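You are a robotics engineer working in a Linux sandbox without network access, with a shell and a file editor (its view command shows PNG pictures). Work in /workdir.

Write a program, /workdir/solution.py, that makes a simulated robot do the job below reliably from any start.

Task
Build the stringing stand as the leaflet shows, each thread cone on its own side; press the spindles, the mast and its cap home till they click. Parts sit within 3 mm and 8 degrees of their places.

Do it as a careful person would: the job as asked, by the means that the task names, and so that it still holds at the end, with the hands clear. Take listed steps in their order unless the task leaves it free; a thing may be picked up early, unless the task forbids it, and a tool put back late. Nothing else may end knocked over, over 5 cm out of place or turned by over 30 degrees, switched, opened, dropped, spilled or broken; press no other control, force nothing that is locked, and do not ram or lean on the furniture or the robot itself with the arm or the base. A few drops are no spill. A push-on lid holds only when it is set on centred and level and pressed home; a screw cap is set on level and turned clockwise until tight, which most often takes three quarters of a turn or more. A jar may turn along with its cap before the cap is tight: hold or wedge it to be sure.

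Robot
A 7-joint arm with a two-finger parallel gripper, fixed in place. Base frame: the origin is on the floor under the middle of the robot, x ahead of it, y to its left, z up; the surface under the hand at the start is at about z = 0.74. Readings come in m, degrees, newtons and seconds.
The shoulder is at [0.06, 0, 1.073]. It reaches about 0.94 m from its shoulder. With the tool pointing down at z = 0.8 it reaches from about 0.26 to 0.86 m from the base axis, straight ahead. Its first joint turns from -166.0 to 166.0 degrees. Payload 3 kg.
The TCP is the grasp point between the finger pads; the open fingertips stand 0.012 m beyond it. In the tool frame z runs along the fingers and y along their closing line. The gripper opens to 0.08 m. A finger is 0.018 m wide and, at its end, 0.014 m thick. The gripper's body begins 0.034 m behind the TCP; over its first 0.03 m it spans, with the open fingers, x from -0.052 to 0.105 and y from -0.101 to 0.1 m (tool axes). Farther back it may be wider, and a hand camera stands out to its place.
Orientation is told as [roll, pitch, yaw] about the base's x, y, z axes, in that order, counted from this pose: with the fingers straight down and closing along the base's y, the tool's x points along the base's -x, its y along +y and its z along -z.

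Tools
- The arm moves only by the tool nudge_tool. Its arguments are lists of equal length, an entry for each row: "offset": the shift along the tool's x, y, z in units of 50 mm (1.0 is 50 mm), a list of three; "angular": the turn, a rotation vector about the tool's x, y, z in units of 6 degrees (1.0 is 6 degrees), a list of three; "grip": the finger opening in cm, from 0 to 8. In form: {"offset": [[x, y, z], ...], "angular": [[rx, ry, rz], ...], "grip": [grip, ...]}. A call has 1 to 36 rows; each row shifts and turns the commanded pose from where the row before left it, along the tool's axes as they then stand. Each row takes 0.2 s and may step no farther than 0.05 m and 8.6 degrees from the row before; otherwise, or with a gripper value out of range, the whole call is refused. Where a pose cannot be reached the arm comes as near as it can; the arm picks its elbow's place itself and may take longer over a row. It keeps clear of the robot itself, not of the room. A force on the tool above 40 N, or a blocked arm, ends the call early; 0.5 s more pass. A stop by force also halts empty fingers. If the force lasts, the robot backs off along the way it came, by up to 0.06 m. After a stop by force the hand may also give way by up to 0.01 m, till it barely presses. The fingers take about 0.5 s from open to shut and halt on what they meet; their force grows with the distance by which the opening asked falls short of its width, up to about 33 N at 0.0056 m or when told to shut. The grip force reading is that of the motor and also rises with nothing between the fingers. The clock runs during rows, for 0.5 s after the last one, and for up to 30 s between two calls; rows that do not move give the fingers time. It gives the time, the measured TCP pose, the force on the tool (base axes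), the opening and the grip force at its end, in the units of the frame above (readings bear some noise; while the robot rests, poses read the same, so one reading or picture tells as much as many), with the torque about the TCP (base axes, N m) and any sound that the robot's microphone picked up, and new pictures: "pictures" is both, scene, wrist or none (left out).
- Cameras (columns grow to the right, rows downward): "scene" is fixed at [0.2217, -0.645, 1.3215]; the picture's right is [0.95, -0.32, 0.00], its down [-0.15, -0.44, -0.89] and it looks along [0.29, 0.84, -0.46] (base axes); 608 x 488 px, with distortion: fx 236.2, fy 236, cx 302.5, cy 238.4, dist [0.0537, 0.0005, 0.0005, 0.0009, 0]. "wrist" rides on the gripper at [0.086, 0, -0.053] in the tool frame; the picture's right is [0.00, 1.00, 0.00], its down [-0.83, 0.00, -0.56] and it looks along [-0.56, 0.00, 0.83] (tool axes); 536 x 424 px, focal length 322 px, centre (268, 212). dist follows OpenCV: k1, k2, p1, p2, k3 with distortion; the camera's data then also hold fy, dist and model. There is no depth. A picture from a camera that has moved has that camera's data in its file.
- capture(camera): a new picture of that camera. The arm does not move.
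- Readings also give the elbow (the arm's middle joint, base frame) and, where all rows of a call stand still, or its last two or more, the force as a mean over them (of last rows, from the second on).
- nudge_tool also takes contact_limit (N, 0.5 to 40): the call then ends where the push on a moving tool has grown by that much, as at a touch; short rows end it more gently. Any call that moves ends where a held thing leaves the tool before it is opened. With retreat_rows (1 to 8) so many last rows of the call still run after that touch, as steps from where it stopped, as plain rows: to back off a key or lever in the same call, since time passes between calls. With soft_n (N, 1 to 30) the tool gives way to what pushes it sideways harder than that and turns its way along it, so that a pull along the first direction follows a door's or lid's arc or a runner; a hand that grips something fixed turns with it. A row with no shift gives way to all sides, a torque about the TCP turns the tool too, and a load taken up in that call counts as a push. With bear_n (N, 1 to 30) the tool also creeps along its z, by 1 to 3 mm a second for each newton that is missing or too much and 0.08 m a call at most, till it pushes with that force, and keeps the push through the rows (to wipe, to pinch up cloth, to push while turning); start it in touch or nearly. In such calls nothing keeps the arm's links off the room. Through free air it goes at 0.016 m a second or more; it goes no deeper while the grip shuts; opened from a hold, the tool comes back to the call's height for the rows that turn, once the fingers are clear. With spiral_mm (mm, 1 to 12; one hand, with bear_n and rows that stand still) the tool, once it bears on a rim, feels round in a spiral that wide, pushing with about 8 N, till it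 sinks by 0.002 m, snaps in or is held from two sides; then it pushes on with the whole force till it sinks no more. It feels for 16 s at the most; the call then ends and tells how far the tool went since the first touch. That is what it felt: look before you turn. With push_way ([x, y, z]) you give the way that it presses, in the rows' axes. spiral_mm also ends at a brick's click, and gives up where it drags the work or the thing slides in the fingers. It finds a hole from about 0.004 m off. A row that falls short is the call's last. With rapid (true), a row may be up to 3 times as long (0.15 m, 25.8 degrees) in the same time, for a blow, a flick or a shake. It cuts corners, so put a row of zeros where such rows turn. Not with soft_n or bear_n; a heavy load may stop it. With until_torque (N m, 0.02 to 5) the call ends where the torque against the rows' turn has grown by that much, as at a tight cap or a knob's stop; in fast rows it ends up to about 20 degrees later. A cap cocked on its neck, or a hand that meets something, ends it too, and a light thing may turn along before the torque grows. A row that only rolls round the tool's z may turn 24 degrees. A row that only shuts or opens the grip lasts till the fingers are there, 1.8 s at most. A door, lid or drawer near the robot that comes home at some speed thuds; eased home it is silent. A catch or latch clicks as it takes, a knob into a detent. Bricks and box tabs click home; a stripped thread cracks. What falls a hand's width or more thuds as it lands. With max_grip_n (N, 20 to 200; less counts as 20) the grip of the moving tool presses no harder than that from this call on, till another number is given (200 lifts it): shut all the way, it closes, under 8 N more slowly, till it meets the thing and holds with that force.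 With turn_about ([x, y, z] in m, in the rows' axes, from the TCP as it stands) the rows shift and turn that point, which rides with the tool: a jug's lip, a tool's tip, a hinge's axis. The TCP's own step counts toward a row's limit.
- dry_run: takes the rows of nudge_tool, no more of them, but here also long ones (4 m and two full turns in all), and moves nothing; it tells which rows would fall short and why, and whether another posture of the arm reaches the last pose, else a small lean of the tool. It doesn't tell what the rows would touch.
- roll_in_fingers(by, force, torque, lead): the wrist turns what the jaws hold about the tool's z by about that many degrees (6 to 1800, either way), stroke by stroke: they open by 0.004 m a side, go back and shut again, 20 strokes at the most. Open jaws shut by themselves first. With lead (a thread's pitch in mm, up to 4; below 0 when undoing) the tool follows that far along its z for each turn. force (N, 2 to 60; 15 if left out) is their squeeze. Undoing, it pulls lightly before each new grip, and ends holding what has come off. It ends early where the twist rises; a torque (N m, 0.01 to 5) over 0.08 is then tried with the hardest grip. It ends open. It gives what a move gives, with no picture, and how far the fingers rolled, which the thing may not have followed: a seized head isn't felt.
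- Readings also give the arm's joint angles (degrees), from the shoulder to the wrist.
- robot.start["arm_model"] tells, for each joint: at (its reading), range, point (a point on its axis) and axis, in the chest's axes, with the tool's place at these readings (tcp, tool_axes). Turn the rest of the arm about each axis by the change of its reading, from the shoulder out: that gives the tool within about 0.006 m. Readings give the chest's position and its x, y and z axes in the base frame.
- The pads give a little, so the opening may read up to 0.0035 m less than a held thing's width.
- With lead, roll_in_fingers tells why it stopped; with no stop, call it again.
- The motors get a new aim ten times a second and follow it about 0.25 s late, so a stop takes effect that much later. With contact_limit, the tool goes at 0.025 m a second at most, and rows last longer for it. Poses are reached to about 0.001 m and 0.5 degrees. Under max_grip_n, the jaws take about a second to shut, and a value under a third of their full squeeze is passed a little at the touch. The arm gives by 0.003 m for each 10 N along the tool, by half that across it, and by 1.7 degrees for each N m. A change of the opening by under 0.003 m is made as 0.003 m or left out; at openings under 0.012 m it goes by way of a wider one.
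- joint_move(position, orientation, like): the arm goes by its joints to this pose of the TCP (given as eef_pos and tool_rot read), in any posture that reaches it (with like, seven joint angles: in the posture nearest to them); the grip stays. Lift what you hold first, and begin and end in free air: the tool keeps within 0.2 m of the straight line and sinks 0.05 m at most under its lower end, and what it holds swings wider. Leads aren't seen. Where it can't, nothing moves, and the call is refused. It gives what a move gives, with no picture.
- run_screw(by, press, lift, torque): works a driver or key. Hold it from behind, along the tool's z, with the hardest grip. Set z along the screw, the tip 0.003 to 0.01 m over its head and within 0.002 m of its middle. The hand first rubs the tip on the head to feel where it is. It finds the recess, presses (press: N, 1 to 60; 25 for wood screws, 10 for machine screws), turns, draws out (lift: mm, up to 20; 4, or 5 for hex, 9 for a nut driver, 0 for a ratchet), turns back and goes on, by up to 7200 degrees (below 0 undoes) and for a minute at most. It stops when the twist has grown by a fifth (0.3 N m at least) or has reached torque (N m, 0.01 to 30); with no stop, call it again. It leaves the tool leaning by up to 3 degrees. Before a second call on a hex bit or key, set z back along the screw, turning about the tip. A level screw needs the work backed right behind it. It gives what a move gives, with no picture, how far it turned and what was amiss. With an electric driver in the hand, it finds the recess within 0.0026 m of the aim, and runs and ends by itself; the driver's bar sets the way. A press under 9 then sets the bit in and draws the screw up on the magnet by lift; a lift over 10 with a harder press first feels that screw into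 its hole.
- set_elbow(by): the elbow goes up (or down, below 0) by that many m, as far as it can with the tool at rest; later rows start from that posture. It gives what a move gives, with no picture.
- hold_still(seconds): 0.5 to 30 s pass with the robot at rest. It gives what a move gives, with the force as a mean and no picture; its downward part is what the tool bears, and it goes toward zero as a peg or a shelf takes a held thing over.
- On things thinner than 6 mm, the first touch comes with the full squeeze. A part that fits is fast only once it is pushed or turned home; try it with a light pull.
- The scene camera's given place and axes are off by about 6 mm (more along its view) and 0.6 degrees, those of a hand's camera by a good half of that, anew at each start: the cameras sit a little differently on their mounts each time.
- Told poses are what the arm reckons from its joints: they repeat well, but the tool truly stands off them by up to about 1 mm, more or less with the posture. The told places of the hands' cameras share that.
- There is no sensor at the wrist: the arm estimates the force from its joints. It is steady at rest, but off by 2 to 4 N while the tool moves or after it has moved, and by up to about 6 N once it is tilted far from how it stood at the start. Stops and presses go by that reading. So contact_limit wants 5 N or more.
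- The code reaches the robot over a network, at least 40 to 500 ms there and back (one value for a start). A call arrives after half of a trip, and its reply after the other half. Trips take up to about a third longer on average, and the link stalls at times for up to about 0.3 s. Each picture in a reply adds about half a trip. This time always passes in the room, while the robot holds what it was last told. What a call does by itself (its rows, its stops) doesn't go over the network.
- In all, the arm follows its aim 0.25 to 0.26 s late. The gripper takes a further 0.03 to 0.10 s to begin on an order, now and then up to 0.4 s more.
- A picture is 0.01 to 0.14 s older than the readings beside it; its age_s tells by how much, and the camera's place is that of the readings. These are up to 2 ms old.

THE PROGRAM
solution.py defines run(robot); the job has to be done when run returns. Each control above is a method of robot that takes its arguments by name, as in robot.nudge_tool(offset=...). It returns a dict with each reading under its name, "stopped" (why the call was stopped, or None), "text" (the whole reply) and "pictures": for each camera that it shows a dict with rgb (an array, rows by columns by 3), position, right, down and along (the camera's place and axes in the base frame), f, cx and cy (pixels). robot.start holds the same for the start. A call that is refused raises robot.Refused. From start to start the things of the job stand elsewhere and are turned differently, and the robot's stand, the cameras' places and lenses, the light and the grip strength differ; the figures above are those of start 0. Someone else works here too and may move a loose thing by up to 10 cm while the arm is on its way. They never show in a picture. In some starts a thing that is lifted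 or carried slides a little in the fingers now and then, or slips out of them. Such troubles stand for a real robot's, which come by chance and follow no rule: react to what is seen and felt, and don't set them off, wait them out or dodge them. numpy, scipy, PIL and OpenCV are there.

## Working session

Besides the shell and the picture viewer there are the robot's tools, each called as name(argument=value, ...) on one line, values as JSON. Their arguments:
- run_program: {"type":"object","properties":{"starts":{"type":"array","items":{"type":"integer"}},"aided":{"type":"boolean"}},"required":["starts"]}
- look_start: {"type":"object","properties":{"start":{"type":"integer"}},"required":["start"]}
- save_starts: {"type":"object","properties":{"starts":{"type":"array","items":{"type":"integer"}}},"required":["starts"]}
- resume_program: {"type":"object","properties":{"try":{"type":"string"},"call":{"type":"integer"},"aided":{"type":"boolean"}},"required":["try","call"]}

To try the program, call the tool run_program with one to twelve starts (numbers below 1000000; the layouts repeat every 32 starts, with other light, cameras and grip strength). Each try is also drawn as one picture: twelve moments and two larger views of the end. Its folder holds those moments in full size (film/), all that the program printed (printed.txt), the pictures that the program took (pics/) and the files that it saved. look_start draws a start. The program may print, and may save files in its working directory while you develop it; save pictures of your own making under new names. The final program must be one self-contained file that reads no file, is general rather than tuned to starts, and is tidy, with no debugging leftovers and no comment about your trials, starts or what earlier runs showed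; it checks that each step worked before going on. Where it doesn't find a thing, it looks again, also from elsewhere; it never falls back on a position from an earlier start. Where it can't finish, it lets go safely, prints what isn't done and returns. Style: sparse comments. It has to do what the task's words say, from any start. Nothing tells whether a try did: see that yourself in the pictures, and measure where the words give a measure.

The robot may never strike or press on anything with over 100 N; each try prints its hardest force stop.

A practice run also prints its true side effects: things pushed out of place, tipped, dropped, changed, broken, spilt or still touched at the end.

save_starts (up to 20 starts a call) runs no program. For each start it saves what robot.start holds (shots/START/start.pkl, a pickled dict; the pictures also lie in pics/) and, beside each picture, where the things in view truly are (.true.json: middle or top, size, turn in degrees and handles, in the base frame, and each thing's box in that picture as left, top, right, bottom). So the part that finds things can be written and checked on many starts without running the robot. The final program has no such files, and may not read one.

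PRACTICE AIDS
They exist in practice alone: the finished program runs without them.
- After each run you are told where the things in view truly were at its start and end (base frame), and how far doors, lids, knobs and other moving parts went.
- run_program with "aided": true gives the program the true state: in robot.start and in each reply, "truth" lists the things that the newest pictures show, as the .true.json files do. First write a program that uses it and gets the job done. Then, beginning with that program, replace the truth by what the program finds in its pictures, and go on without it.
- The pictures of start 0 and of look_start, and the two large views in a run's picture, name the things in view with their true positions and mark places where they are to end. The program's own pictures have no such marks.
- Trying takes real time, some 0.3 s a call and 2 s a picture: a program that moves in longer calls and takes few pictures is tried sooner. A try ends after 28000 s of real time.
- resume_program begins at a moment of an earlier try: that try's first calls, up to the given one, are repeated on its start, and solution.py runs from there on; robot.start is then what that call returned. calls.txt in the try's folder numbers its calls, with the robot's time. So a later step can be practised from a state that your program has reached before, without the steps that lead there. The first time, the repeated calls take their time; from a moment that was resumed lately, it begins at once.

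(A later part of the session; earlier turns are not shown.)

```bash
cd /workdir && cat src/40_arm.py src/50_bench.py
```

```text
# ---------------------------------------------------------------- reach and clearance

HAND_DOWN = np.diag([-1.0, 1.0, -1.0])
CAMERA = np.array([0.086, 0.0, -0.053])
CAMERA_ALONG = np.array([-0.562, 0.0, 0.827])


def orientation(yaw, pitch, roll=0.0):
    """The tool's axes. With pitch above zero the hand leans away from its camera."""
    angles = np.stack(np.broadcast_arrays(roll, pitch, yaw), -1)
    matrices = Rotation.from_euler("xyz", angles.reshape(-1, 3), degrees=True).as_matrix()
    return matrices.reshape(angles.shape[:-1] + (3, 3)) @ HAND_DOWN


def unit(v):
    return v / (np.linalg.norm(v, axis=-1, keepdims=True) + 1e-12)


def posture(poses):
    """For poses (x, y, z, yaw, pitch): how easily the arm reaches them (out of reach below 0, at ease
    from 1), and balls (x, y, z, radius) that cover its wrist and forearm."""
    def heading(degrees, slope):
        return polar(np.cos(slope), degrees, np.sin(slope)) - SHOULDER * [1, 1, 0]

    upper, fore = 0.3266, 0.3928
    p, R = poses[:, :3], orientation(poses[:, 3], poses[:, 4])
    z = R[:, :, 2]
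    corner = p - 0.207 * z
    left = heading(bearing(p) + 90, 0.0)
    ahead = np.cross(z, left)
    in_plane = np.abs((z * left).sum(1)) < 0.02
    out = unit(ahead)
    for _ in range(8):
        wrist = corner - 0.088 * out
        span = np.linalg.norm(wrist - SHOULDER, axis=1)
        bend = np.arccos(np.clip((span ** 2 + fore ** 2 - upper ** 2) / (2 * span * fore), -1, 1))
        slope = np.arctan2(wrist[:, 2] - SHOULDER[2], radius(wrist)) - bend - np.radians(12.1)
        # The elbow yields a little, so the wrist swings as if the forearm were flatter.
        flatter = heading(bearing(wrist), slope + np.radians(8))
        out = unit(np.where(in_plane[:, None], ahead, flatter - (flatter * z).sum(1, keepdims=True) * z))
    forearm, side = heading(bearing(wrist), slope), np.cross(out, z)
    flex = np.degrees(np.arctan2((flatter * out).sum(1), (flatter * z).sum(1)))
    swing = np.degrees(np.arccos(np.clip((out * unit(ahead)).sum(1), -1, 1)))
    nominal = poses[:, 3] - bearing(p)
    twist = nominal + wrap(np.degrees(np.arctan2(-(R[:, :, 0] * side).sum(1), -(R[:, :, 0] * out).sum(1))) - nominal)
    ease = np.min([(0.7165 - span) / 0.03, (span - 0.21) / 0.07, (flex + 16) / 50, (90 - swing) / 40,
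                   (twist + 110) / 25, (202 - twist) / 20], 0)
    centres = np.stack([corner, wrist, wrist + 0.06 * side, wrist - 0.06 * side, wrist - 0.1 * forearm, wrist - 0.2 * forearm], 1)
    radii = np.broadcast_to([0.052, 0.055, 0.055, 0.055, 0.06, 0.06], centres.shape[:2])
    return ease, np.concatenate([centres, radii[..., None]], 2)


def hand_balls(opening):
    balls = [(x, y, -0.044, 0.010) for x in (-0.011, 0.011) for y in np.linspace(-0.093, 0.093, 15)]
    balls += [(0, y, -0.066, 0.027) for y in np.linspace(-0.077, 0.077, 9)]
    balls += [(0, y, -0.096, 0.032) for y in np.linspace(-0.072, 0.072, 7)]
    balls += [(0, 0, z, 0.046) for z in (-0.115, -0.14, -0.17)] + [(0, -0.06, -0.13, 0.032)]
    balls += [(-0.042, y, z, 0.012) for y in (-0.014, 0, 0.014) for z in (-0.052, -0.068, -0.084)]
    balls += [(0.089, y, -0.06, 0.02) for y in (-0.008, 0.008)] + [(0.04, 0, -0.09, 0.013), (0.06, 0, -0.078, 0.013)]
    for side in (-1, 1):
        y = opening / 2
        balls += [(x, side * (y + 0.0075), z, 0.0065) for x in (-0.003, 0.003) for z in (0.0055, -0.004)]
        balls += [(0, side * (y + 0.014), z, 0.012) for z in (-0.015, -0.028)]
    return np.array(balls, float)


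def thing_balls(shape, T):
    """Balls that cover a thing at pose T."""
    balls = []
    for solid in shape.solids:
        half = np.sort(solid.half)
        axis = np.eye(3)[solid.half.argmax()]
        reach = max(half[2] - half[1], 0)
        for s in np.linspace(-reach, reach, int(2 * reach / half[1]) + 1):
            balls.append([*apply(T, solid.middle + s * axis), 1.15 * half[1]])
    return np.array(balls)


def clearance(poses, balls, obstacles, links=None):
    """For each pose, the gap from the balls (tool frame) to each obstacle, and each ball's height."""
    centres = np.einsum("nij,bj->nbi", orientation(poses[:, 3], poses[:, 4]), balls[:, :3]) + poses[:, None, :3]
    radii = np.broadcast_to(balls[:, 3], centres.shape[:2])
    heights = centres[..., 2] - radii - TABLE
    if links is not None:
        centres, radii = np.concatenate([centres, links[..., :3]], 1), np.concatenate([radii, links[..., 3]], 1)
    gaps = np.full((len(poses), len(obstacles) + 1), 0.06)
    for i, (shape, T) in enumerate(obstacles):
        near = ((centres - apply(T, shape.middle)) ** 2).sum(-1) < (radii + shape.size + 0.06) ** 2
        if near.any():
            local = apply(inverse(T), centres[near])
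            gap = np.full(radii.shape, 0.06)
            gap[near] = np.min([s.distance(local) for s in shape.solids], 0) - radii[near]
            gaps[:, i] = gap.min(1)
    return gaps, heights


def between(a, b, step=0.04, turn_step=7.0):
    """Poses from a (left out) to b, on an arc round the robot."""
    count = int(np.ceil(max(np.linalg.norm(b[:3] - a[:3]) / step * 1.1, np.abs(b[3:] - a[3:]).sum() / turn_step, 1)))
    s = np.arange(1, count + 1)[:, None] / count
    poses = a + s * (b - a)
    s = s[:, 0]
    poses[:, :3] = polar(radius(a) + s * (radius(b) - radius(a)), bearing(a) + s * (bearing(b) - bearing(a)), poses[:, 2])
    return poses


def raised(pose, by):
    return pose + np.array([0, 0, by, 0, 0])


def strain(poses, rise, opening, obstacles):
    """What it costs to come straight down to each pose from that far above it; inf where it can't be done."""
    balls = hand_balls(opening)
    levels = np.linspace(0, rise, int(rise / 0.02) + 2)
    stack = np.vstack([raised(poses, level) for level in levels])
    ease, links = posture(stack)
    gaps, heights = clearance(stack, balls, obstacles, links)
    gaps[:, -1] = heights[:, balls[:, 2] < -0.03].min(1)
    ease, gaps = ease.reshape(len(levels), -1).min(0), gaps.reshape(len(levels), len(poses), -1).min(0)
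    cost = 6 * np.exp(-ease.clip(0) / 0.3) + 12 * np.exp(-gaps.clip(0) / 0.006).sum(1)
    return np.where((ease > 0) & (gaps.min(1) > 0.0015), cost, np.inf)


def plan_route(start, goal, balls, obstacles, least_height):
    """Waypoints up, across and down; the way across is drawn in or out where the reach asks for it."""
    def at(pose, r, z):
        return np.array([*polar(r, bearing(pose), z), *pose[3:]])

    def fault(points, ease_wanted, gap_wanted):
        poses = np.vstack([between(a, b, 0.02) for a, b in zip(points, points[1:])])
        ease, links = posture(poses)
        return max(ease_wanted - ease.min(), 0) * 0.05 + max(gap_wanted - clearance(poses, balls, obstacles, links)[0].min(), 0)

    def exits(pose, z):
        """Ways from a pose to that height, with their faults."""
        own, z = radius(pose), max(z, pose[2])
        ease = min(posture(pose[None])[0][0] - 0.05, 0.5)
        gap = min(clearance(pose[None], balls, obstacles)[0].min() - 0.002, 0.025)
        ways = []
        for r in [own] + [r for r in (0.8, 0.72, 0.64, 0.56, 0.48) if abs(r - own) > 0.03]:
            tries = [[at(pose, own, level), at(pose, r, z)] for level in (z, (z + pose[2]) / 2, pose[2])]
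            ways.append(min(((fault([pose, *way], ease, gap) + 0.0005 * i, abs(r - own), way) for i, way in enumerate(tries)),
                            key=lambda way: way[0]))
        return ways

    ends = np.array([start, goal])
    lowest = max(ends[:, 2].min(), (ends[:, 2] + least_height - clearance(ends, balls, [])[1].min(1)).max())
    ease = min(posture(ends)[0].min() - 0.05, 0.5)
    gap = min(clearance(ends, balls, obstacles)[0].min() - 0.002, 0.025)
    best = (0.02, None)
    for z in lowest + np.arange(0, 0.3, 0.04):
        downs = exits(goal, z)
        pairs = [(up[0] + down[0], up[1] + down[1], up[2], down[2]) for up in exits(start, z) for down in downs]
        for wrong, _, up, down in sorted(pairs, key=lambda pair: 100 * pair[0] + pair[1]):
            if wrong < best[0]:
                wrong += fault([up[1], down[1]], ease, gap)
            if wrong < best[0]:
                best = (wrong, [*up, *down[::-1], goal])
            if wrong < 0.0025:
                return best[1]
    if best[1] is None:
        raise Trouble("no clear way for the arm")
    return best[1]


# ---------------------------------------------------------------- the arm

class Arm:
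    def __init__(self, robot):
        self.robot = robot
        self.state = robot.start
        self.grip = 0.08
        self.sounds = ""

    @property
    def position(self):
        return np.array(self.state["eef_pos"], float)

    @property
    def tool(self):
        roll, pitch, yaw = self.state["tool_rot"]
        return frame(self.position, orientation(yaw, pitch, roll))

    frame = tool

    @property
    def pose(self):
        _, pitch, yaw = self.state["tool_rot"]
        joints = self.state["joint angles"]
        rough = bearing(self.position) - joints[6] - joints[4] * np.cos(np.radians(joints[5]))
        return np.array([*self.position, rough + wrap(yaw - rough), pitch])

    @property
    def opening(self):
        return self.state["gripper_width"]

    @property
    def force(self):
        return np.array(self.state["ft_force"], float)

    def take(self, reply):
        self.state = reply
        self.sounds += " ".join(line for line in reply["text"].splitlines() if line.startswith("heard"))
        return reply["stopped"] is None and "out of reach" not in reply["text"]

    def follow(self, poses, **options):
        """Runs through the poses, from where the tool is measured to be. False if it stopped early."""
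        for first in range(0, len(poses), 36):
            chunk = poses[first:first + 36]
            places = np.vstack([self.position, chunk[:, :3]])
            axes = np.concatenate([self.tool[None, :3, :3], orientation(chunk[:, 3], chunk[:, 4])])
            shifts = np.einsum("nji,nj->ni", axes[:-1], np.diff(places, axis=0))
            turns = Rotation.from_matrix(axes[:-1].transpose(0, 2, 1) @ axes[1:]).as_rotvec(degrees=True)
            shifts *= np.minimum(1, 0.0495 / (np.linalg.norm(shifts, axis=1, keepdims=True) + 1e-12))
            turns *= np.minimum(1, 8.5 / (np.linalg.norm(turns, axis=1, keepdims=True) + 1e-12))
            if not self.take(self.robot.nudge_tool(offset=(shifts / 0.05).tolist(), angular=(turns / 6).tolist(),
                                                   grip=[self.grip * 100] * len(chunk), **options)):
                return False
        return True

    def move(self, *waypoints, step=0.04, **options):
        points = [self.pose, *waypoints]
        legs = [between(a, b, step) for a, b in zip(points, points[1:]) if np.abs(a - b).max() > 1e-6]
        return self.follow(np.vstack(legs), **options) if legs else True

    def shift(self, by, rows=1, **options):
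        """Shifts the commanded pose, whatever load the tool is under."""
        rows = max(rows, int(np.linalg.norm(by) / 0.04) + 1)
        row = (self.tool[:3, :3].T @ by / rows / 0.05).tolist()
        return self.take(self.robot.nudge_tool(offset=[row] * rows, angular=[[0.0] * 3] * rows,
                                               grip=[self.grip * 100] * rows, **options))

        self.grip = float(np.clip(opening, 0, 0.08))
        self.shift(np.zeros(3), rows=2)


# ---------------------------------------------------------------- what stands where

WANTED = {"leaflet": 1, "base": 1, "lime": 1, "violet": 1, "arm": 1, "seat": 2, "block": 1, "cap": 1, "cup": 1}
LEAST_MERIT = 0.15
IN_BLOCK = [("spindle", frame((-0.055, 0, 0.013))), ("spindle", frame((0, 0, 0.013))), ("mast", frame((0.055, 0, 0.011)))]


class Thing:
    """Its place is told in its carrier's frame, or in the robot's if it lies loose."""

    def __init__(self, kind, place, carrier=None):
        self.kind, self.shape, self.place, self.carrier = kind, SHAPES[kind], place, carrier
        self.gripped = None

    @property
    def pose(self):
        return self.place if self.carrier is None else self.carrier.frame @ self.place

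    frame = pose

    @property
    def middle(self):
        return apply(self.pose, self.shape.middle)


class Bench:
    def __init__(self, arm):
        self.arm = arm
        self.things = []
        self.mount = np.zeros(6)
        self.table = None

    def of(self, kind):
        return [thing for thing in self.things if thing.kind == kind]

    def on(self, carrier):
        return [thing for thing in self.things if thing.carrier is carrier]

    def others(self, *but):
        return [(thing.shape, thing.pose) for thing in self.things if thing not in but]

    def missing(self):
        return [kind for kind, count in WANTED.items() if len(self.of(kind)) < count]

    def look(self):
        picture = self.arm.robot.capture(camera="wrist")["pictures"]["wrist"]
        return View(picture, self.arm.tool, self.arm.opening, self.mount)

    def judge(self, view, kind, T, blockers, riders=()):
        """The share of a thing that this picture should show, its merit there, and its pose."""
        shape = SHAPES[kind]
        seen = view.sees(apply(T, shape.core), [*blockers, *riders])
        if seen.mean() < 0.3:
            return 0.0, 0.0, T
        support, T = refine(view, kind, T, blockers, riders if kind == "block" else ())
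        colour = sample(likeness(view, kind, self.table), view.project(apply(T, shape.core[seen]))).mean()
        return seen.mean(), support * colour, T

    def locate(self, views, kind, blockers, **where):
        """The pose that these pictures agree on best, or None."""
        found = [f for view in views for f in search(view, kind, self.table, blockers, **where)]
        found = [(merit, T) for merit, T in sorted(found, key=lambda f: -f[0]) if merit > 0.08 and not any(
            min(s.distance(apply(inverse(U) @ T, SHAPES[kind].core)).min() for s in shape.solids) < 0.003
            for shape, U in blockers)]
        best = (LEAST_MERIT, None)
        for merit, T in found[:6]:
            shares, merits, poses = zip(*[self.judge(view, kind, T, blockers) for view in views])
            weights = np.square(shares)
            agreed = np.sqrt(merit * np.dot(weights, merits) / (weights.sum() + 0.2))
            if agreed > best[0]:
                best = (agreed, poses[np.argmax(weights * merits)])
        return best

    def check(self, view, thing):
        """Brings a loose thing's place up to date. False if it isn't there, None if this picture can't tell."""
        riders = self.on(thing)
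        share, merit, T = self.judge(view, thing.kind, thing.pose, self.others(thing, *riders),
                                     [(rider.shape, rider.pose) for rider in riders])
        if share < 0.5:
            return None
        if merit > LEAST_MERIT:
            thing.place = T
        return bool(merit > LEAST_MERIT)

    def find_again(self, views, thing):
        T = self.locate(views, thing.kind, self.others(thing, *self.on(thing)), centre=thing.middle, reach=0.14)[1]
        if T is not None:
            period = PERIOD.get(thing.kind, 360)
            thing.place = standing(*T[:2, 3], yaw_of(thing.pose) + wrap(yaw_of(T) - yaw_of(thing.pose), period))
        return T is not None

    def fit_base(self, view):
        base = self.of("base")[0]
        held = [(thing.shape, thing.pose) for thing in self.on(self.arm)]

        def scene(v):
            T = base.place @ standing(*v)
            members = [(base.shape, T)] + [(rider.shape, T @ rider.place) for rider in self.on(base)]
            return [(view, shape, U, members + held) for shape, U in members]

        v, support = fit_edges(scene, [0.003, 0.003, 1, 0.001], (8, 5, 3, 2, 1.5))
        return support, base.place @ standing(*v)

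    def fit_upright(self, view, thing, T):
        """Where a part that stands at about T shows."""
        others = self.others(thing)
        v, support = fit_edges(lambda v: [(view, thing.shape, frame((*v, 0)) @ T, others)], [0.0015] * 2, (5, 3, 2, 1.5))
        return support, frame((*v, 0)) @ T

    def fit_held(self, view, part):
        """Brings the place of a part in the fingers up to date; it may have slid or swung."""
        support, part.place = fit_in_hand(view, part.shape, part.gripped, 1)
        better, place = max((fit_in_hand(view, part.shape, start, 3) for start in slid_places(view, part.shape, part.place)),
                            key=lambda fit: fit[0])
        if better > support + 0.07:
            support, part.place, part.gripped = better, place, place
        return support, part.place

    def take_stock(self, views):
        for kind in self.missing():
            while kind in self.missing():
                merit, T = self.locate(views, kind, self.others())
                if T is None:
                    break
                self.things.append(Thing(kind, T))
                if kind == "block":
                    self.fill_block(views, self.things[-1])

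    def fill_block(self, views, block):
        """Turns the block so that its outer spindle is where the pictures show it."""
        def spindle_shows(T):
            total = 0.0
            for view in views:
                spindle = refine(view, "block", T, [])[1] @ IN_BLOCK[0][1]
                total += fit_edges(lambda v: [(view, SHAPES["spindle"], spindle @ frame((*v, 0)), [])], [0.001] * 2, (2, 1.5))[1]
            return total

        block.place = max((block.place, block.place @ frame(R=turn("z", 180))), key=spindle_shows)
        self.things += [Thing(kind, place, block) for kind, place in IN_BLOCK]

    def calibrate(self, views, base):
        """Finds how the camera truly sits on the hand, from the base seen from several sides and then the fingers too."""
        def scene(v, with_pads=False):
            for view in views:
                view.remount(v[3:])
            pads = [pad for view in views for pad in view.pads()] if with_pads else []
            return [(view, SHAPES["base"], base @ standing(*v[:3], 0), []) for view in views] + pads

        spread = [0.01, 0.01, 2] + [0.004] * 6
        v = fit_edges(scene, spread, (12, 9, 6, 4, 2.5, 1.5))[0]
        v, support = fit_edges(lambda v: scene(v, True), spread, (7, 5, 3, 2, 1.5, 1.5), start=v)
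        self.mount = v[3:]
        return support

    def lime_side(self, views):
        """On which side of the base the leaflet's view from above has the lime cone."""
        leaflet = self.of("leaflet")[0]
        page = lattice(np.arange(0.045, 0.16, 0.002), np.arange(0.045, 0.078, 0.002), 0)
        points = apply(leaflet.pose, on_leaflet(page))
        vote = 0.0
        for view in views:
            seen = view.sees(points, self.others(leaflet))
            if seen.any():
                lead = likeness(view, "lime", self.table) - likeness(view, "violet", self.table)
                vote += sample(lead, view.project(points[seen])) @ np.sign(page[seen, 0] - 0.1015)
        return vote
```

```bash
cd /workdir && cat src/60_plan.py src/70_job.py dev/wrap.py dev/lib.py dev/ov.py
```

```text
# ---------------------------------------------------------------- choosing grips

# The width between the pads, the height of the grip, and how far the fingertips keep above the foot.
Grip = namedtuple("Grip", "width height toe")
GRIPS = {"spindle": Grip(0.013, 0.079, 0), "mast": Grip(0.0148, 0.17, 0), "seat": Grip(0.056, 0, 0.002),
         "lime": Grip(0.045, 0.091, 0), "violet": Grip(0.045, 0.091, 0), "arm": Grip(0.0218, 0, 0.002),
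         "cap": Grip(0.024, 0, 0.004), "cup": Grip(0.051, 0, 0.0115), "base": Grip(0.065, 0, 0.017)}
PITCHES = np.arange(-35, 51, 5.0)
HOVER = 0.03

# A part's place on the base, how far above it the part enters, where it is let go, and whether it clicks.
Step = namedtuple("Step", "name kind place entry drop clicks")


def leaflet_steps(lime_side):
    def at(side, z):
        return frame((side * SOCKET_X, SOCKET_Y, z))

    sides = (("lime", lime_side), ("violet", -lime_side))
    return ([Step(f"spindle for the {cone} cone", "spindle", at(side, 0.011), 0.015, 0, True) for cone, side in sides]
            + [Step(f"seat for the {cone} cone", "seat", at(side, DECK), 0.086, 0.043, False) for cone, side in sides]
            + [Step(f"{cone} cone", cone, at(side, 0.037), 0.075, 0, False) for cone, side in sides]
            + [Step("mast", "mast", at(0, 0.009), 0.017, 0, True),
               Step("guide arm", "arm", at(0, 0.187), 0.021, 0, False),
               Step("mast cap", "cap", at(0, 0.199), 0.009, 0, True),
               Step("bead cup", "cup", frame((0, RING_Y, 0.006)), 0.009, 0, False)])


def tool_at(pose):
    return frame(pose[:3], orientation(pose[3], pose[4]))


def yaws_near(point, yaw, period):
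    """The yaws within the wrist's range that suit a thing of this period, or any round thing."""
    if period is None:
        yaw, period = bearing(point), 6
    yaws = yaw + period * np.arange(-720 // period, 720 // period)
    return yaws[np.abs(yaws - bearing(point) - 45) < 175]


def wide_for(kind):
    return min(GRIPS[kind].width + 0.022, 0.08)


def rise_over(kind):
    """How far the hand rises from its grip till the fingertips are well over the part."""
    return SHAPES[kind].high[2] - GRIPS[kind].height + 0.035


def grasps(thing, pitch, spot):
    """The poses with this pitch in which the hand can close on a thing at this spot of its footprint."""
    grip, T = GRIPS[thing.kind], thing.pose
    angle = np.radians(pitch)
    point = apply(T, (*spot, max(grip.height, grip.toe + 0.012 * np.cos(angle) + 0.0095 * abs(np.sin(angle)))))
    period = min(PERIOD[thing.kind], 180) if thing.kind in PERIOD else None
    return np.array([[*point, yaw, pitch] for yaw in yaws_near(point, yaw_of(T), period)])


def placing(held, target, yaw):
    """The pose with this yaw that brings a part, held thus in the tool's frame, upright to the target."""
    pitch = np.degrees(np.arctan2(held[0, 2], -held[2, 2]))
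    return np.array([*(target[:3, 3] - orientation(yaw, pitch) @ held[:3, 3]), yaw, pitch])


def aligned_yaw(held, target):
    return yaw_of(target) - yaw_of(tool_at(placing(held, target, 0)) @ held)


def best_placing(kind, held, target, rise, obstacles):
    yaws = yaws_near(target[:3, 3], aligned_yaw(held, target), PERIOD.get(kind))
    if len(yaws) == 0:
        return np.inf, None
    poses = np.array([placing(held, target, yaw) for yaw in yaws])
    return cheapest(poses, strain(poses, rise, GRIPS[kind].width + 0.01, obstacles))


def cheapest(poses, costs):
    costs = costs + ((poses[:, 3] - bearing(poses) - 20) / 150) ** 2 + ((poses[:, 4] - 15) / 25) ** 2
    return costs.min(), poses[costs.argmin()]


def best_grasps(thing, obstacles, anywhere=False):
    """For each pitch at which a thing can be taken: the cost and the pose."""
    body = hand_balls(0.08)
    body = body[body[:, 2] < -0.03]
    spots = [(0, 0.0325 * (thing.kind == "base"))]
    if anywhere and thing.kind == "arm":
        spots += [(x, 0) for x in (-0.075, -0.05, -0.025, 0.025, 0.05, 0.075)]
    options = []
    for pitch in PITCHES:
        for spot in spots:
            poses = grasps(thing, pitch, spot)
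            costs = strain(poses, rise_over(thing.kind), wide_for(thing.kind), obstacles) + 40 * abs(spot[0])
            costs[clearance(poses, body, [(thing.shape, thing.pose)])[0].min(1) < 0.001] = np.inf
            options.append(cheapest(poses, costs))
    return sorted((option for option in options if option[0] < np.inf), key=lambda option: option[0])


def best_transfer(thing, options, target, rise, obstacles):
    """Of these grasps the one from which a thing is best brought to the target: the cost and both poses."""
    best = (np.inf, None, None)
    for cost, grasp in options:
        if cost < best[0]:
            more, place = best_placing(thing.kind, inverse(tool_at(grasp)) @ thing.pose, target, rise, obstacles)
            if cost + more < best[0]:
                best = (cost + more, grasp, place)
    return best


# ---------------------------------------------------------------- the job

CRUISE = 0.135
PECKS = np.vstack([np.zeros((3, 3)), circle(0.001, 0, n=4), circle(0.0018, 0, n=8)])


def overlook(r, degrees, z=1.15, pitch=15, yaw=0):
    return np.array([*polar(r, degrees, z), degrees + yaw, pitch])


class Job:
    def __init__(self, robot):
        self.arm = Arm(robot)
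        self.bench = Bench(self.arm)
        self.steps = []

    @property
    def held(self):
        return next(iter(self.bench.on(self.arm)), None)

    @property
    def base(self):
        return self.bench.of("base")[0]

    def travel(self, goal):
        part = self.held
        balls = hand_balls(self.arm.opening)
        if part:
            balls = np.vstack([balls, thing_balls(part.shape, part.place)])
        if not self.arm.move(*plan_route(self.arm.pose, goal, balls, self.bench.others(part), CRUISE)):
            raise Trouble("the arm was stopped on its way")

    def look_from(self, pose):
        self.travel(pose)
        return self.bench.look()

    def find_base(self):
        here = bearing(self.arm.position)
        poses = [overlook(0.5, here)] + [overlook(0.5, here, pitch=5, yaw=yaw) for yaw in (65, -65)]
        poses += [overlook(r, here + by) for r, by in ((0.44, 0), (0.46, 25), (0.46, -25), (0.64, 0))]
        for pose in poses:
            view = self.look_from(pose)
            if self.bench.table is None:
                self.bench.table = table_colour([view])
            base = self.bench.locate([view], "base", [])[1]
            if base is not None:
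                return base
        raise Trouble("the base is not in sight")

    def survey(self):
        bench = self.bench
        base = self.find_base()
        middle, r = bearing(base[:3, 3]), np.clip(radius(base[:3, 3]), 0.5, 0.66)
        views = [self.look_from(overlook(0.48, middle + by)) for by in (-27, 27, 0)]
        bench.table = table_colour(views)
        base = refine(views[2], "base", base, [], slack=0.012)[1]
        close = [self.look_from(overlook(r + out, middle, 1.05, pitch, yaw))
                 for out, pitch, yaw in ((-0.02, 20, 0), (0, 20, 85), (0.04, 12, 165))]
        bench.calibrate([views[2], *close], base)
        for view in views:
            view.remount(bench.mount)
        bench.take_stock(views)
        for r, by, pitch in ((0.42, 0, 25), (0.42, 30, 25), (0.42, -25, 25), (0.66, 20, 10), (0.66, -20, 10), (0.5, 45, 15)):
            if bench.missing():
                bench.take_stock([self.look_from(overlook(r, middle + by, 1.12, pitch))])
        if bench.missing():
            raise Trouble("not in sight: " + ", ".join(bench.missing()))
        self.steps = leaflet_steps(np.sign(bench.lime_side(views)))

    def review(self, thing):
        """Looks at a thing and its neighbours from above."""
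        view = self.look_from(overlook(np.clip(radius(thing.middle) - 0.06, 0.42, 0.66), bearing(thing.middle), 1.13))
        for other in [other for other in self.bench.things if other.carrier is None]:
            if self.bench.check(view, other) is False:
                self.bench.find_again([view], other)

    def choose(self, step):
        target = frame(UP * step.drop) @ self.base.pose @ step.place
        rise = step.entry - step.drop + HOVER
        plans = []
        for part in self.bench.of(step.kind):
            if part.carrier is not self.base:
                others = self.bench.others(part)
                plans.append((*best_transfer(part, best_grasps(part, others), target, rise, others), part))
        cost, grasp, place, part = min(plans, key=lambda plan: plan[0])
        if cost == np.inf:
            raise Trouble("no way to bring it there")
        return part, grasp, place

    def pick(self, part, grasp):
        arm, bench, before = self.arm, self.bench, part.pose
        arm.grip = wide_for(part.kind)
        view = self.look_from(raised(grasp, rise_over(part.kind)))
        bench.check(view, part.carrier or part)
        support, T = bench.fit_upright(view, part, part.pose)
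        if support < 0.25:
            raise Trouble("it is not where it was")
        grasp = np.array([*apply(T @ inverse(before), grasp[:3]), grasp[3] + wrap(yaw_of(T) - yaw_of(before)), grasp[4]])
        arm.move(raised(grasp, rise_over(part.kind) - 0.015), raised(grasp, 0.002), step=0.005, contact_limit=6)
        arm.shift(grasp[:3] - arm.position)
        arm.set_grip(0)
        if abs(arm.opening - GRIPS[part.kind].width) > 0.003:
            raise Trouble("the grip missed")
        part.place, part.carrier = inverse(arm.tool) @ T, arm
        part.place[1, 3] -= apply(part.place, UP * GRIPS[part.kind].height)[1]
        part.gripped = part.place
        arm.shift(UP * 0.03, rows=4)

    def sight(self, part, step):
        """Measures the part in the fingers and its place in one picture. Gives that place."""
        bench, base = self.bench, self.base
        view = bench.look()
        bench.fit_held(view, part)
        T = bench.fit_base(view)[1]
        base.place = standing(*T[:2, 3], yaw_of(T))
        target = base.pose @ step.place
        for host in bench.on(base):
            if host.kind in ("spindle", "mast") and apart(host.place[:3, 3], step.place[:3, 3]) < 0.01:
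                target[:2, 3] = bench.fit_upright(view, host, T @ host.place)[1][:2, 3]
        return target

    def steer(self, part, spot, pace=1.0, **options):
        """Shifts the held part's foot to a spot, by that many metres a row at most."""
        way = spot - part.pose[:3, 3]
        return self.arm.shift(way, rows=int(np.linalg.norm(way) / pace) + 1, **options)

    def insert(self, part, step, yaw):
        arm = self.arm
        target = self.sight(part, step)
        if part.kind in PERIOD:
            yaw += wrap(aligned_yaw(part.place, target) - yaw, PERIOD[part.kind])
        arm.move(raised(placing(part.place, target, yaw), step.entry + 0.01), step=0.005, contact_limit=5)
        self.steer(part, target[:3, 3] + UP * (step.entry + 0.005))
        for peck in PECKS:
            spot = self.sight(part, step)[:3, 3] + peck
            height = part.pose[2, 3] - spot[2]
            for _ in range(3):
                if apart(part.pose[:3, 3], spot) > 0.0004:
                    height -= 0.001
                    self.steer(part, spot + UP * height)
            last = step.drop + 0.0015 * step.clicks
            if self.steer(part, spot + UP * max(height - 0.009, last), 0.0015, contact_limit=5) and height - 0.009 > last:
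                self.steer(part, spot + UP * last, 0.003, contact_limit=6)
            if part.pose[2, 3] - spot[2] < last + 0.003:
                return
            arm.shift(UP * 0.005, rows=2)
        raise Trouble("it doesn't go in")

    def press(self):
        arm = self.arm
        for _ in range(10):
            if "snap" in arm.sounds or arm.force[2] > 33:
                break
            arm.shift(-UP * 0.003, rows=2)
        if "snap" not in arm.sounds:
            raise Trouble("it didn't click")

    def mount(self, step):
        arm = self.arm
        self.review(self.choose(step)[0])
        part, grasp, place = self.choose(step)
        self.pick(part, grasp)
        self.travel(raised(place, step.entry - step.drop + HOVER))
        arm.sounds = ""
        self.insert(part, step, place[3])
        if step.clicks:
            self.press()
            arm.shift(UP * 0.0004 * max(arm.force[2], 0))
        arm.set_grip(GRIPS[part.kind].width + 0.012)
        part.place, part.carrier = step.place, self.base
        arm.shift(UP * rise_over(part.kind), rows=6)


def run(robot):
    job = Job(robot)
    job.survey()
    for step in job.steps:
        for _ in range(2):
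            try:
                job.mount(step)
                break
            except Trouble as trouble:
                print(step.name, trouble)
                if job.held:
                    job.bench.look()
                    job.arm.shift(UP * 0.1)
                    job.bench.look()
                    return
        else:
            return
    job.review(job.base)


# ---- development tracing
import pickle, time, sys, traceback
np.set_printoptions(precision=4, suppress=True, linewidth=200)
LOG = open("log.txt", "w")
STATE = dict(n=0, job=None, depth=0, pics=0)
def log(*a): print("  " * STATE["depth"] + " ".join(map(str, a)), file=LOG, flush=True)
def short(x):
    if isinstance(x, Thing): return x.kind + short(x.pose)
    if isinstance(x, Step): return x.name
    if isinstance(x, View): return f"view{getattr(x, 'n', '')}"
    if isinstance(x, np.ndarray) and x.shape == (4, 4): return "[%.4f %.4f %.4f y%.1f t%.1f]" % (*x[:3, 3], yaw_of(x), tilt_of(x))
    if isinstance(x, np.ndarray) and x.shape == (5,): return "(%.4f %.4f %.4f y%.1f p%.1f)" % tuple(x)
    if isinstance(x, (float, np.floating)): return "%.4g" % x
    if isinstance(x, (tuple, list)): return "(" + " ".join(map(short, x[:6])) + ")"
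    if isinstance(x, Shape): return "."
    return str(x)[:60]
def trace(cls, name, enter=True):
    if not hasattr(cls, name): return
    f = getattr(cls, name)
    def g(self, *a, **k):
        head = name + " " + " ".join(short(x) for x in a if not (isinstance(x, list) and x and isinstance(x[0], tuple)))
        if enter:
            log(">", head); STATE["depth"] += 1
        try:
            r = f(self, *a, **k)
        except Trouble as e:
            log("!! Trouble", name, e); raise
        finally:
            if enter: STATE["depth"] -= 1
        if name == "check" and r is None: pass
        elif not enter: log(head, "->", short(r))
        elif r is not None: log("<", short(r))
        return r
    setattr(cls, name, g)
for n, v in list(vars(Job).items()):
    if callable(v) and not n.startswith("_") and n not in ("look_from", "steer"): trace(Job, n)
for n, v in list(vars(Bench).items()):
    if callable(v) and not n.startswith("_") and n not in ("of", "on", "others", "missing", "look", "judge"): trace(Bench, n, False)
class Spy:
    def __init__(s, r): s.r, s.start = r, r.start
    def __getattr__(s, name):
        def g(**k):
            o = getattr(s.r, name)(**k); STATE["n"] += 1
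            if name != "capture":
                heard = [l for l in o["text"].splitlines() if l.startswith("heard") or "out of reach" in l]
                log(f"#{STATE['n']} t{o['time_s']} x{len(k.get('grip', []))} {o['eef_pos']} {o['tool_rot']} F{o['ft_force']} w{o['gripper_width']} j5={o['joint angles'][4]}", str(o["stopped"] or "")[:90], *heard)
            return o
        return g
_look = Bench.look
def look(self):
    v = _look(self); v.n = STATE["n"]; STATE["pics"] += 1
    pickle.dump(dict(rgb=v.rgb.astype(np.uint8), told=v.told, f=v.f, centre=v.centre, tool=v.tool, opening=v.opening, mount=self.mount, table=self.table,
                     things=[(t.kind, t.place, -1 if t.carrier is None else -2 if t.carrier is self.arm else self.things.index(t.carrier)) for t in self.things]), open(f"v{v.n}.pkl", "wb"))
    return v
Bench.look = look
_run = run
def run(robot):
    t0, c0 = time.time(), time.process_time()
    try:
        _run(Spy(robot))
    except Exception:
        log(traceback.format_exc()); print(traceback.format_exc().splitlines()[-1])
    print(f"{STATE['n']} calls {STATE['pics']} pics {time.time() - t0:.0f}s cpu {time.process_time() - c0:.0f}s")
import pickle,sys,glob,time
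for f in sorted(glob.glob('/workdir/src/*.py')): exec(compile(open(f).read(),f,'exec'))
def survey(s):
    d=pickle.load(open(sorted(glob.glob(f'/workdir/runs/*_start{s}/survey.pkl'))[-1],'rb'))
    return [View(x['pic'],x['tool'],x['opening'],np.zeros(6)) for x in d['shots']],d['truth']
NAMES={'stringing stand base':'base','cone seat':'seat','lime thread cone':'lime','violet thread cone':'violet','thread guide arm':'arm','small bead cup':'cup','cone spindle':'spindle','square mast':'mast','mast cap':'cap','spindle block':'block','stringing stand leaflet':'leaflet'}
def true_things(truth):
    return [(NAMES[t['name']],standing(*t['centre'][:2],t['yaw'],t['foot_top_z'][0])@frame((0,-.0965*('leaflet' in t['name']),0))) for t in truth if t['name'] in NAMES]
def draw(items,size=490):
    ims=[]
    for view,shape,T,bl in items:
        P,n=outline(view,shape,T,bl); u=view.project(apply(T,P))
        if len(u)==0: u=view.project(apply(T,shape.points))
        lo,hi=u.min(0),u.max(0); c=(lo+hi)/2; k=min(8,size/((hi-lo).max()+16))
        Mx=np.array([[k,0,size/2-k*c[0]],[0,k,size/2-k*c[1]]]); im=cv2.warpAffine((255*(view.rgb[:,:,::-1]/255)**.7).astype(np.uint8),Mx,(size,size),flags=cv2.INTER_CUBIC)
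        for q in u@Mx[:,:2].T+Mx[:,2]: cv2.circle(im,(int(q[0]*16),int(q[1]*16)),14,(0,0,255),-1,cv2.LINE_AA,4)
        ims.append(im[::-1,::-1])
    return ims
def sheet(ims,out='/workdir/tmp/a.png',cols=4):
    ims=list(ims); cols=min(cols,len(ims))
    while len(ims)%cols: ims.append(ims[0]*0)
    cv2.imwrite(out,np.vstack([np.hstack(ims[i:i+cols]) for i in range(0,len(ims),cols)]))
class FakeArm:
    pass
def logged(run,n):
    """The view and the bench as they were at call n of a run."""
    d=pickle.load(open(glob.glob(f'/workdir/runs/{run}*/v{n}.pkl')[0] if '/' not in run else f'{run}/v{n}.pkl','rb'))
    R=d['told'][:3,:3]
    v=View(dict(rgb=d['rgb'],right=R[:,0],down=R[:,1],along=R[:,2],position=d['told'][:3,3],f=d['f'],cx=d['centre'][0]+.5,cy=d['centre'][1]+.5),d['tool'],d['opening'],d['mount'])
    a=FakeArm(); a.frame=a.tool=d['tool']; a.opening=d['opening']
    b=Bench(a); b.mount=d['mount']; b.table=d['table']
    b.things=[Thing(k,T) for k,T,c in d['things']]
    for t,(k,T,c) in zip(b.things,d['things']): t.carrier=None if c==-1 else a if c==-2 else b.things[c]
    return v,b
def overlay(v,items,k=2,flip=True):
    im=cv2.resize((255*(v.rgb[:,:,::-1]/255)**.7).astype(np.uint8),None,fx=k,fy=k,interpolation=cv2.INTER_CUBIC)
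    for shape,T in items:
        P,n=outline(v,shape,T,items,step=4)
        for q in (v.project(apply(T,P))+.5)*k-.5: cv2.circle(im,(int(q[0]*16),int(q[1]*16)),14,(0,0,255),-1,cv2.LINE_AA,4)
    return np.ascontiguousarray(im[::-1,::-1]) if flip else im
exec(open('/workdir/dev/lib.py').read())
ims=[]
for a in sys.argv[1:]:
    run,n=a.split(':'); v,b=logged(run,n); ims.append(overlay(v,b.others(),2 if len(sys.argv)<6 else 1))
sheet(ims,cols=2 if len(ims)<5 else 3)
```

```bash
cd /workdir && ls runs | tail -15 && tail -40 runs/018_start5/log.txt | cut -c1-190 | grep -v "check view.*True"; echo ------; awk '/mount bead cup/{f=1} f' runs/018_start14/log.txt | cut -c1-170 | grep -v "check view.*True" | head -50
```

```text
017_start2
017_start3
017_start4
018_start10
018_start11
018_start12
018_start13
018_start14
018_start15
018_start16
018_start17
018_start18
018_start5
018_start8
018_start9
    > travel (0.6540 -0.2877 1.1300 y-25.8 p15.0)
      #15 t52.0 x26 [0.6529, -0.2875, 1.1299] [-0.1, 15.1, -26.1] F[1.2, 0.2, -0.2] w0.08 j5=-4.9 
    check view16 base[0.6588 -0.1353 0.7400 y83.4 t0.0] -> False
    locate (view16) base -> (0.2174 [0.6685 -0.1619 0.7400 y83.3 t0.0])
    find_again (view16) base[0.6588 -0.1353 0.7400 y83.4 t0.0] -> True
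    check view16 arm[0.5733 -0.3556 0.7400 y168.1 t0.0] -> False
    locate (view16) arm -> (0.2852 [0.5879 -0.3661 0.7400 y168.1 t0.0])
    find_again (view16) arm[0.5733 -0.3556 0.7400 y168.1 t0.0] -> True
  > choose spindle for the lime cone
  < (spindle[0.7236 -0.3194 0.7530 y-95.2 t0.0] (0.7236 -0.3194 0.8320 y46.3 p15.0) (0.6405 -0.2291 0.8300 y-3.5 p15.0))
  > pick spindle[0.7236 -0.3194 0.7530 y-95.2 t0.0] (0.7236 -0.3194 0.8320 y46.3 p15.0)
    > travel (0.7236 -0.3194 0.8892 y46.3 p15.0)
      #17 t61.1 x11 [0.7249, -0.3194, 0.89] [0.1, 15.1, 46.6] F[1.6, 1.0, 0.9] w0.0348 j5=-28.4 
    check view18 block[0.7187 -0.3741 0.7400 y-95.2 t0.0] -> False
    fit_upright view18 spindle[0.7236 -0.3194 0.7530 y-95.2 t0.0] [0.7236 -0.3194 0.7530 y-95.2 t0.0] -> (0.0529 [0.7235 -0.3196 0.7530 y-95.2 t0.0])
    !! Trouble pick it is not where it was
  !! Trouble mount it is not where it was
> mount spindle for the lime cone
  > choose spindle for the lime cone
  < (spindle[0.7236 -0.3194 0.7530 y-95.2 t0.0] (0.7236 -0.3194 0.8320 y46.3 p15.0) (0.6405 -0.2291 0.8300 y-3.5 p15.0))
  > review spindle[0.7236 -0.3194 0.7530 y-95.2 t0.0]
    > travel (0.6547 -0.2862 1.1300 y-25.7 p15.0)
      #19 t65.9 x11 [0.6539, -0.2858, 1.1283] [0.2, 14.9, -26.1] F[2.3, 1.8, -1.2] w0.0348 j5=-4.3 
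    check view20 block[0.7187 -0.3741 0.7400 y-95.2 t0.0] -> False
    locate (view20) block -> (0.2119 [0.7251 -0.3852 0.7400 y86.2 t0.0])
    find_again (view20) block[0.7187 -0.3741 0.7400 y-95.2 t0.0] -> True
  > choose spindle for the lime cone
  < (spindle[0.7288 -0.3303 0.7530 y-93.8 t0.0] (0.7288 -0.3303 0.8320 y45.7 p15.0) (0.6405 -0.2292 0.8300 y-3.5 p15.0))
  > pick spindle[0.7288 -0.3303 0.7530 y-93.8 t0.0] (0.7288 -0.3303 0.8320 y45.7 p15.0)
    > travel (0.7288 -0.3303 0.8892 y45.7 p15.0)
      #21 t72.0 x11 [0.7292, -0.3305, 0.8903] [-0.1, 14.9, 46.3] F[0.6, 0.8, 0.6] w0.0348 j5=-28.0 
    check view22 block[0.7251 -0.3852 0.7400 y-93.8 t0.0] -> False
    fit_upright view22 spindle[0.7288 -0.3303 0.7530 y-93.8 t0.0] [0.7288 -0.3303 0.7530 y-93.8 t0.0] -> (0.2265 [0.7281 -0.3296 0.7530 y-93.8 t0.0])
    !! Trouble pick it is not where it was
  !! Trouble mount it is not where it was
------
> mount bead cup
  > choose bead cup
  < (cup[0.7385 -0.2844 0.7400 y0.0 t0.0] (0.7385 -0.2844 0.7665 y73.3 p50.0) (0.3054 -0.4156 0.7725 y-29.4 p50.0))
  > review cup[0.7385 -0.2844 0.7400 y0.0 t0.0]
    > travel (0.6687 -0.2551 1.1300 y-22.7 p15.0)
      #203 t383.9 x15 [0.6687, -0.2546, 1.1305] [-0.2, 15.0, -22.6] F[0.3, 0.0, 1.3] w0.0361 j5=22.3 
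  > choose bead cup
  < (cup[0.7382 -0.2837 0.7400 y0.0 t0.0] (0.7382 -0.2837 0.7665 y73.3 p50.0) (0.3054 -0.4156 0.7725 y-29.4 p50.0))
  > pick cup[0.7382 -0.2837 0.7400 y0.0 t0.0] (0.7382 -0.2837 0.7665 y73.3 p50.0)
    > travel (0.7382 -0.2837 0.8275 y73.3 p50.0)
      #205 t391.8 x24 [0.7384, -0.2832, 0.8275] [-0.1, 49.8, 73.0] F[1.6, -0.1, 1.4] w0.0731 j5=-19.4 
    check view206 cup[0.7382 -0.2837 0.7400 y0.0 t0.0] -> False
    fit_upright view206 cup[0.7382 -0.2837 0.7400 y0.0 t0.0] [0.7382 -0.2837 0.7400 y0.0 t0.0] -> (0.1997 [0.7383 -0.2833 0.7400 y0.0 t0.0])
    !! Trouble pick it is not where it was
  !! Trouble mount it is not where it was
> mount bead cup
  > choose bead cup
  < (cup[0.7382 -0.2837 0.7400 y0.0 t0.0] (0.7382 -0.2837 0.7665 y73.3 p50.0) (0.3054 -0.4156 0.7725 y-29.4 p50.0))
  > review cup[0.7382 -0.2837 0.7400 y0.0 t0.0]
    > travel (0.6689 -0.2547 1.1300 y-22.7 p15.0)
      #207 t399.5 x24 [0.6694, -0.2543, 1.1299] [-0.1, 15.3, -22.7] F[1.7, 0.7, -1.1] w0.0731 j5=24.1 
  > choose bead cup
  < (cup[0.7386 -0.2825 0.7400 y0.0 t0.0] (0.7386 -0.2825 0.7665 y73.4 p50.0) (0.3054 -0.4156 0.7725 y-29.4 p50.0))
  > pick cup[0.7386 -0.2825 0.7400 y0.0 t0.0] (0.7386 -0.2825 0.7665 y73.4 p50.0)
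    > travel (0.7386 -0.2825 0.8275 y73.4 p50.0)
      #209 t407.4 x24 [0.7402, -0.2832, 0.8281] [-0.2, 49.9, 73.3] F[1.2, -0.8, 2.9] w0.0731 j5=-19.9 
    check view210 cup[0.7386 -0.2825 0.7400 y0.0 t0.0] -> False
    fit_upright view210 cup[0.7386 -0.2825 0.7400 y0.0 t0.0] [0.7386 -0.2825 0.7400 y0.0 t0.0] -> (0.2251 [0.7392 -0.2822 0.7400 y0.0 t0.0])
    !! Trouble pick it is not where it was
  !! Trouble mount it is not where it was
```

```bash
cd /workdir && awk '/mount spindle for the violet/{f=1} f' runs/018_start13/log.txt | cut -c1-170 | grep -v "check view.*True" | head -70
```

```text
> mount spindle for the violet cone
  > choose spindle for the violet cone
  < (spindle[0.7536 -0.2484 0.7530 y-95.1 t0.0] (0.7536 -0.2484 0.8320 y40.3 p15.0) (0.5611 -0.0743 0.8300 y9.6 p15.0))
  > review spindle[0.7536 -0.2484 0.7530 y-95.1 t0.0]
    > travel (0.6814 -0.2225 1.1300 y-19.7 p15.0)
      #46 t101.3 x10 [0.6814, -0.2209, 1.1302] [0.0, 15.2, -19.6] F[-0.5, 1.9, -1.4] w0.0254 j5=14.6 
  > choose spindle for the violet cone
  < (spindle[0.7532 -0.2481 0.7530 y-95.1 t0.0] (0.7532 -0.2481 0.8320 y40.3 p15.0) (0.5606 -0.0738 0.8300 y9.6 p15.0))
  > pick spindle[0.7532 -0.2481 0.7530 y-95.1 t0.0] (0.7532 -0.2481 0.8320 y40.3 p15.0)
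    > travel (0.7532 -0.2481 0.8892 y40.3 p15.0)
      #48 t105.0 x9 [0.7542, -0.25, 0.8902] [-0.1, 15.2, 40.2] F[1.1, 0.2, -1.4] w0.0355 j5=4.1 
    fit_upright view49 spindle[0.7535 -0.2481 0.7530 y-95.6 t0.0] [0.7535 -0.2481 0.7530 y-95.6 t0.0] -> (0.6257 [0.7539 -0.2479 0.7530 y-95.6 t0.0])
    #50 t108.4 x13 [0.7538, -0.2476, 0.8336] [-0.1, 15.1, 40.0] F[1.2, 1.3, -1.6] w0.0355 j5=4.5 
    #51 t109.1 x1 [0.7538, -0.2477, 0.8315] [-0.1, 15.1, 40.0] F[1.1, 0.8, -1.8] w0.0355 j5=4.5 
    #52 t110.3 x2 [0.7537, -0.2478, 0.8314] [0.1, 14.7, 40.1] F[1.2, 1.1, -1.7] w0.0125 j5=4.8 
    #53 t111.7 x4 [0.754, -0.2467, 0.8615] [0.1, 14.7, 40.1] F[-0.4, -0.5, -1.6] w0.0125 j5=4.2 
  > travel (0.5606 -0.0738 0.8750 y9.6 p15.0)
    #54 t115.2 x14 [0.5613, -0.0741, 0.8743] [-0.2, 15.0, 9.3] F[0.1, 0.7, -2.1] w0.0125 j5=4.3 
  > insert spindle[0.5611 -0.0745 0.7959 y-126.3 t0.4] spindle for the violet cone 9.608
    > sight spindle[0.5611 -0.0745 0.7959 y-126.3 t0.4] spindle for the violet cone
      fit_held view55 spindle[0.5611 -0.0745 0.7959 y-126.3 t0.4] -> (0.5708 [-0.0190 -0.0001 0.0755 y-45.0 t165.5])
      fit_base view55 -> (0.5185 [0.6181 -0.0282 0.7402 y-156.7 t0.0])
    < [0.5617 -0.0742 0.7510 y-156.7 t0.0]
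    #56 t117.4 x5 [0.5618, -0.0732, 0.8545] [-0.1, 14.3, 9.4] F[0.2, 0.2, 0.6] w0.0125 j5=6.6 
    #57 t118.2 x1 [0.5624, -0.075, 0.8491] [-0.1, 14.3, 9.4] F[0.3, 0.3, -0.1] w0.0125 j5=7.0 
    > sight spindle[0.5622 -0.0753 0.7713 y-126.4 t0.3] spindle for the violet cone
      fit_held view58 spindle[0.5622 -0.0753 0.7713 y-126.4 t0.3] -> (0.6543 [-0.0155 -0.0001 0.0717 y-44.9 t166.3])
      fit_base view58 -> (0.5281 [0.6179 -0.0285 0.7402 y-156.7 t0.0])
    < [0.5615 -0.0745 0.7510 y-156.7 t0.0]
    #59 t119.7 x1 [0.5643, -0.0733, 0.8479] [-0.1, 14.3, 9.4] F[0.1, 0.1, -0.4] w0.0125 j5=7.2 
    #60 t120.4 x1 [0.5644, -0.0734, 0.8469] [-0.1, 14.3, 9.4] F[0.1, 0.4, -0.4] w0.0125 j5=7.2 
    #61 t121.2 x1 [0.5637, -0.0744, 0.8456] [-0.1, 14.3, 9.4] F[0.3, 0.4, -0.3] w0.0125 j5=7.3 
    #62 t122.5 x6 [0.5638, -0.0744, 0.8442] [-0.1, 14.3, 9.4] F[0.4, 0.1, 0.8] w0.0125 j5=7.3 stopped in row 4: the force on the tool changed by as much as was asked; the
    #63 t123.5 x2 [0.5638, -0.0743, 0.849] [-0.1, 14.3, 9.4] F[0.0, -0.1, -1.3] w0.0125 j5=7.0 
    > sight spindle[0.5612 -0.0750 0.7757 y-126.5 t0.6] spindle for the violet cone
      fit_held view64 spindle[0.5612 -0.0750 0.7757 y-126.5 t0.6] -> (0.6511 [-0.0154 -0.0000 0.0717 y-44.9 t166.3])
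      fit_base view64 -> (0.5373 [0.6178 -0.0281 0.7401 y-156.7 t0.0])
    < [0.5614 -0.0742 0.7510 y-156.7 t0.0]
    #65 t124.9 x1 [0.5641, -0.0734, 0.8478] [-0.1, 14.3, 9.4] F[0.2, -0.6, -0.7] w0.0125 j5=7.1 
    #66 t126.4 x6 [0.5642, -0.0737, 0.8441] [-0.1, 14.3, 9.4] F[0.3, 0.3, -0.4] w0.0125 j5=7.3 stopped in row 5: the force on the tool changed by as much as was asked; th
    #67 t127.3 x2 [0.564, -0.0737, 0.8489] [-0.1, 14.3, 9.4] F[-0.1, 0.7, -1.7] w0.0125 j5=7.0 
    > sight spindle[0.5612 -0.0743 0.7757 y-126.5 t0.6] spindle for the violet cone
      fit_held view68 spindle[0.5612 -0.0743 0.7757 y-126.5 t0.6] -> (0.647 [-0.0153 -0.0000 0.0717 y-44.9 t166.4])
      fit_base view68 -> (0.5241 [0.6177 -0.0283 0.7403 y-156.7 t0.0])
    < [0.5614 -0.0743 0.7510 y-156.7 t0.0]
    #69 t130.0 x7 [0.5633, -0.0737, 0.8442] [-0.1, 14.3, 9.4] F[0.3, 1.6, -2.2] w0.0125 j5=7.2 stopped in row 7: the force on the tool changed by as much as was asked; th
    #70 t130.9 x2 [0.564, -0.0731, 0.8493] [-0.1, 14.3, 9.4] F[-0.4, 1.0, -2.2] w0.0125 j5=6.9 
    > sight spindle[0.5612 -0.0737 0.7761 y-126.5 t0.7] spindle for the violet cone
      fit_held view71 spindle[0.5612 -0.0737 0.7761 y-126.5 t0.7] -> (0.6572 [-0.0154 -0.0000 0.0717 y-44.9 t166.3])
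      fit_base view71 -> (0.5227 [0.6181 -0.0281 0.7403 y-156.7 t0.0])
    < [0.5617 -0.0741 0.7510 y-156.7 t0.0]
    #72 t132.4 x1 [0.5656, -0.0744, 0.8479] [-0.1, 14.3, 9.4] F[-0.6, 0.8, -1.9] w0.0125 j5=7.1 
    #73 t133.2 x1 [0.5651, -0.0729, 0.848] [-0.1, 14.3, 9.4] F[-0.4, 0.8, -1.7] w0.0125 j5=7.0 
    #74 t133.9 x1 [0.5662, -0.0732, 0.8452] [-0.1, 14.3, 9.4] F[-0.5, 0.5, -1.1] w0.0125 j5=7.3 
    #75 t135.4 x6 [0.5651, -0.073, 0.8442] [-0.1, 14.4, 9.4] F[-0.7, 0.8, -0.4] w0.0125 j5=7.3 stopped in row 4: the force on the tool changed by as much as was asked; th
    #76 t136.3 x2 [0.5653, -0.0734, 0.8493] [-0.1, 14.3, 9.4] F[-1.0, 0.8, -1.7] w0.0125 j5=6.9 
    > sight spindle[0.5626 -0.0740 0.7761 y-126.5 t0.6] spindle for the violet cone
      fit_held view77 spindle[0.5626 -0.0740 0.7761 y-126.5 t0.6] -> (0.6292 [-0.0154 -0.0000 0.0717 y-44.9 t166.3])
      fit_base view77 -> (0.5296 [0.6178 -0.0284 0.7401 y-156.7 t0.0])
    < [0.5615 -0.0744 0.7510 y-156.7 t0.0]
    #78 t137.9 x1 [0.5642, -0.0728, 0.848] [-0.1, 14.3, 9.4] F[-1.2, 0.7, -1.5] w0.0125 j5=6.9 
    #79 t139.5 x6 [0.5645, -0.0729, 0.8442] [-0.1, 14.3, 9.4] F[-0.8, -0.4, -0.7] w0.0125 j5=7.2 stopped in row 5: the force on the tool changed by as much as was asked; 
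    #80 t140.4 x2 [0.5645, -0.0728, 0.8495] [-0.1, 14.3, 9.4] F[-0.5, 0.4, -1.0] w0.0125 j5=6.8 
    > sight spindle[0.5617 -0.0734 0.7762 y-126.5 t0.6] spindle for the violet cone
      fit_held view81 spindle[0.5617 -0.0734 0.7762 y-126.5 t0.6] -> (0.6473 [-0.0153 0.0000 0.0717 y-44.9 t166.4])
      fit_base view81 -> (0.5327 [0.6178 -0.0281 0.7401 y-156.7 t0.0])
    < [0.5615 -0.0741 0.7510 y-156.7 t0.0]
    #82 t142.0 x1 [0.5632, -0.0736, 0.8483] [-0.1, 14.3, 9.4] F[-0.4, 0.4, -1.4] w0.0125 j5=6.8 
    #83 t143.6 x6 [0.5628, -0.0736, 0.8443] [-0.1, 14.3, 9.4] F[-0.5, 0.0, -0.6] w0.0125 j5=7.1 stopped in row 5: the force on the tool changed by as much as was asked; t
    #84 t144.6 x2 [0.563, -0.0735, 0.8489] [-0.1, 14.3, 9.4] F[-0.1, 0.3, -1.5] w0.0125 j5=6.7 
```

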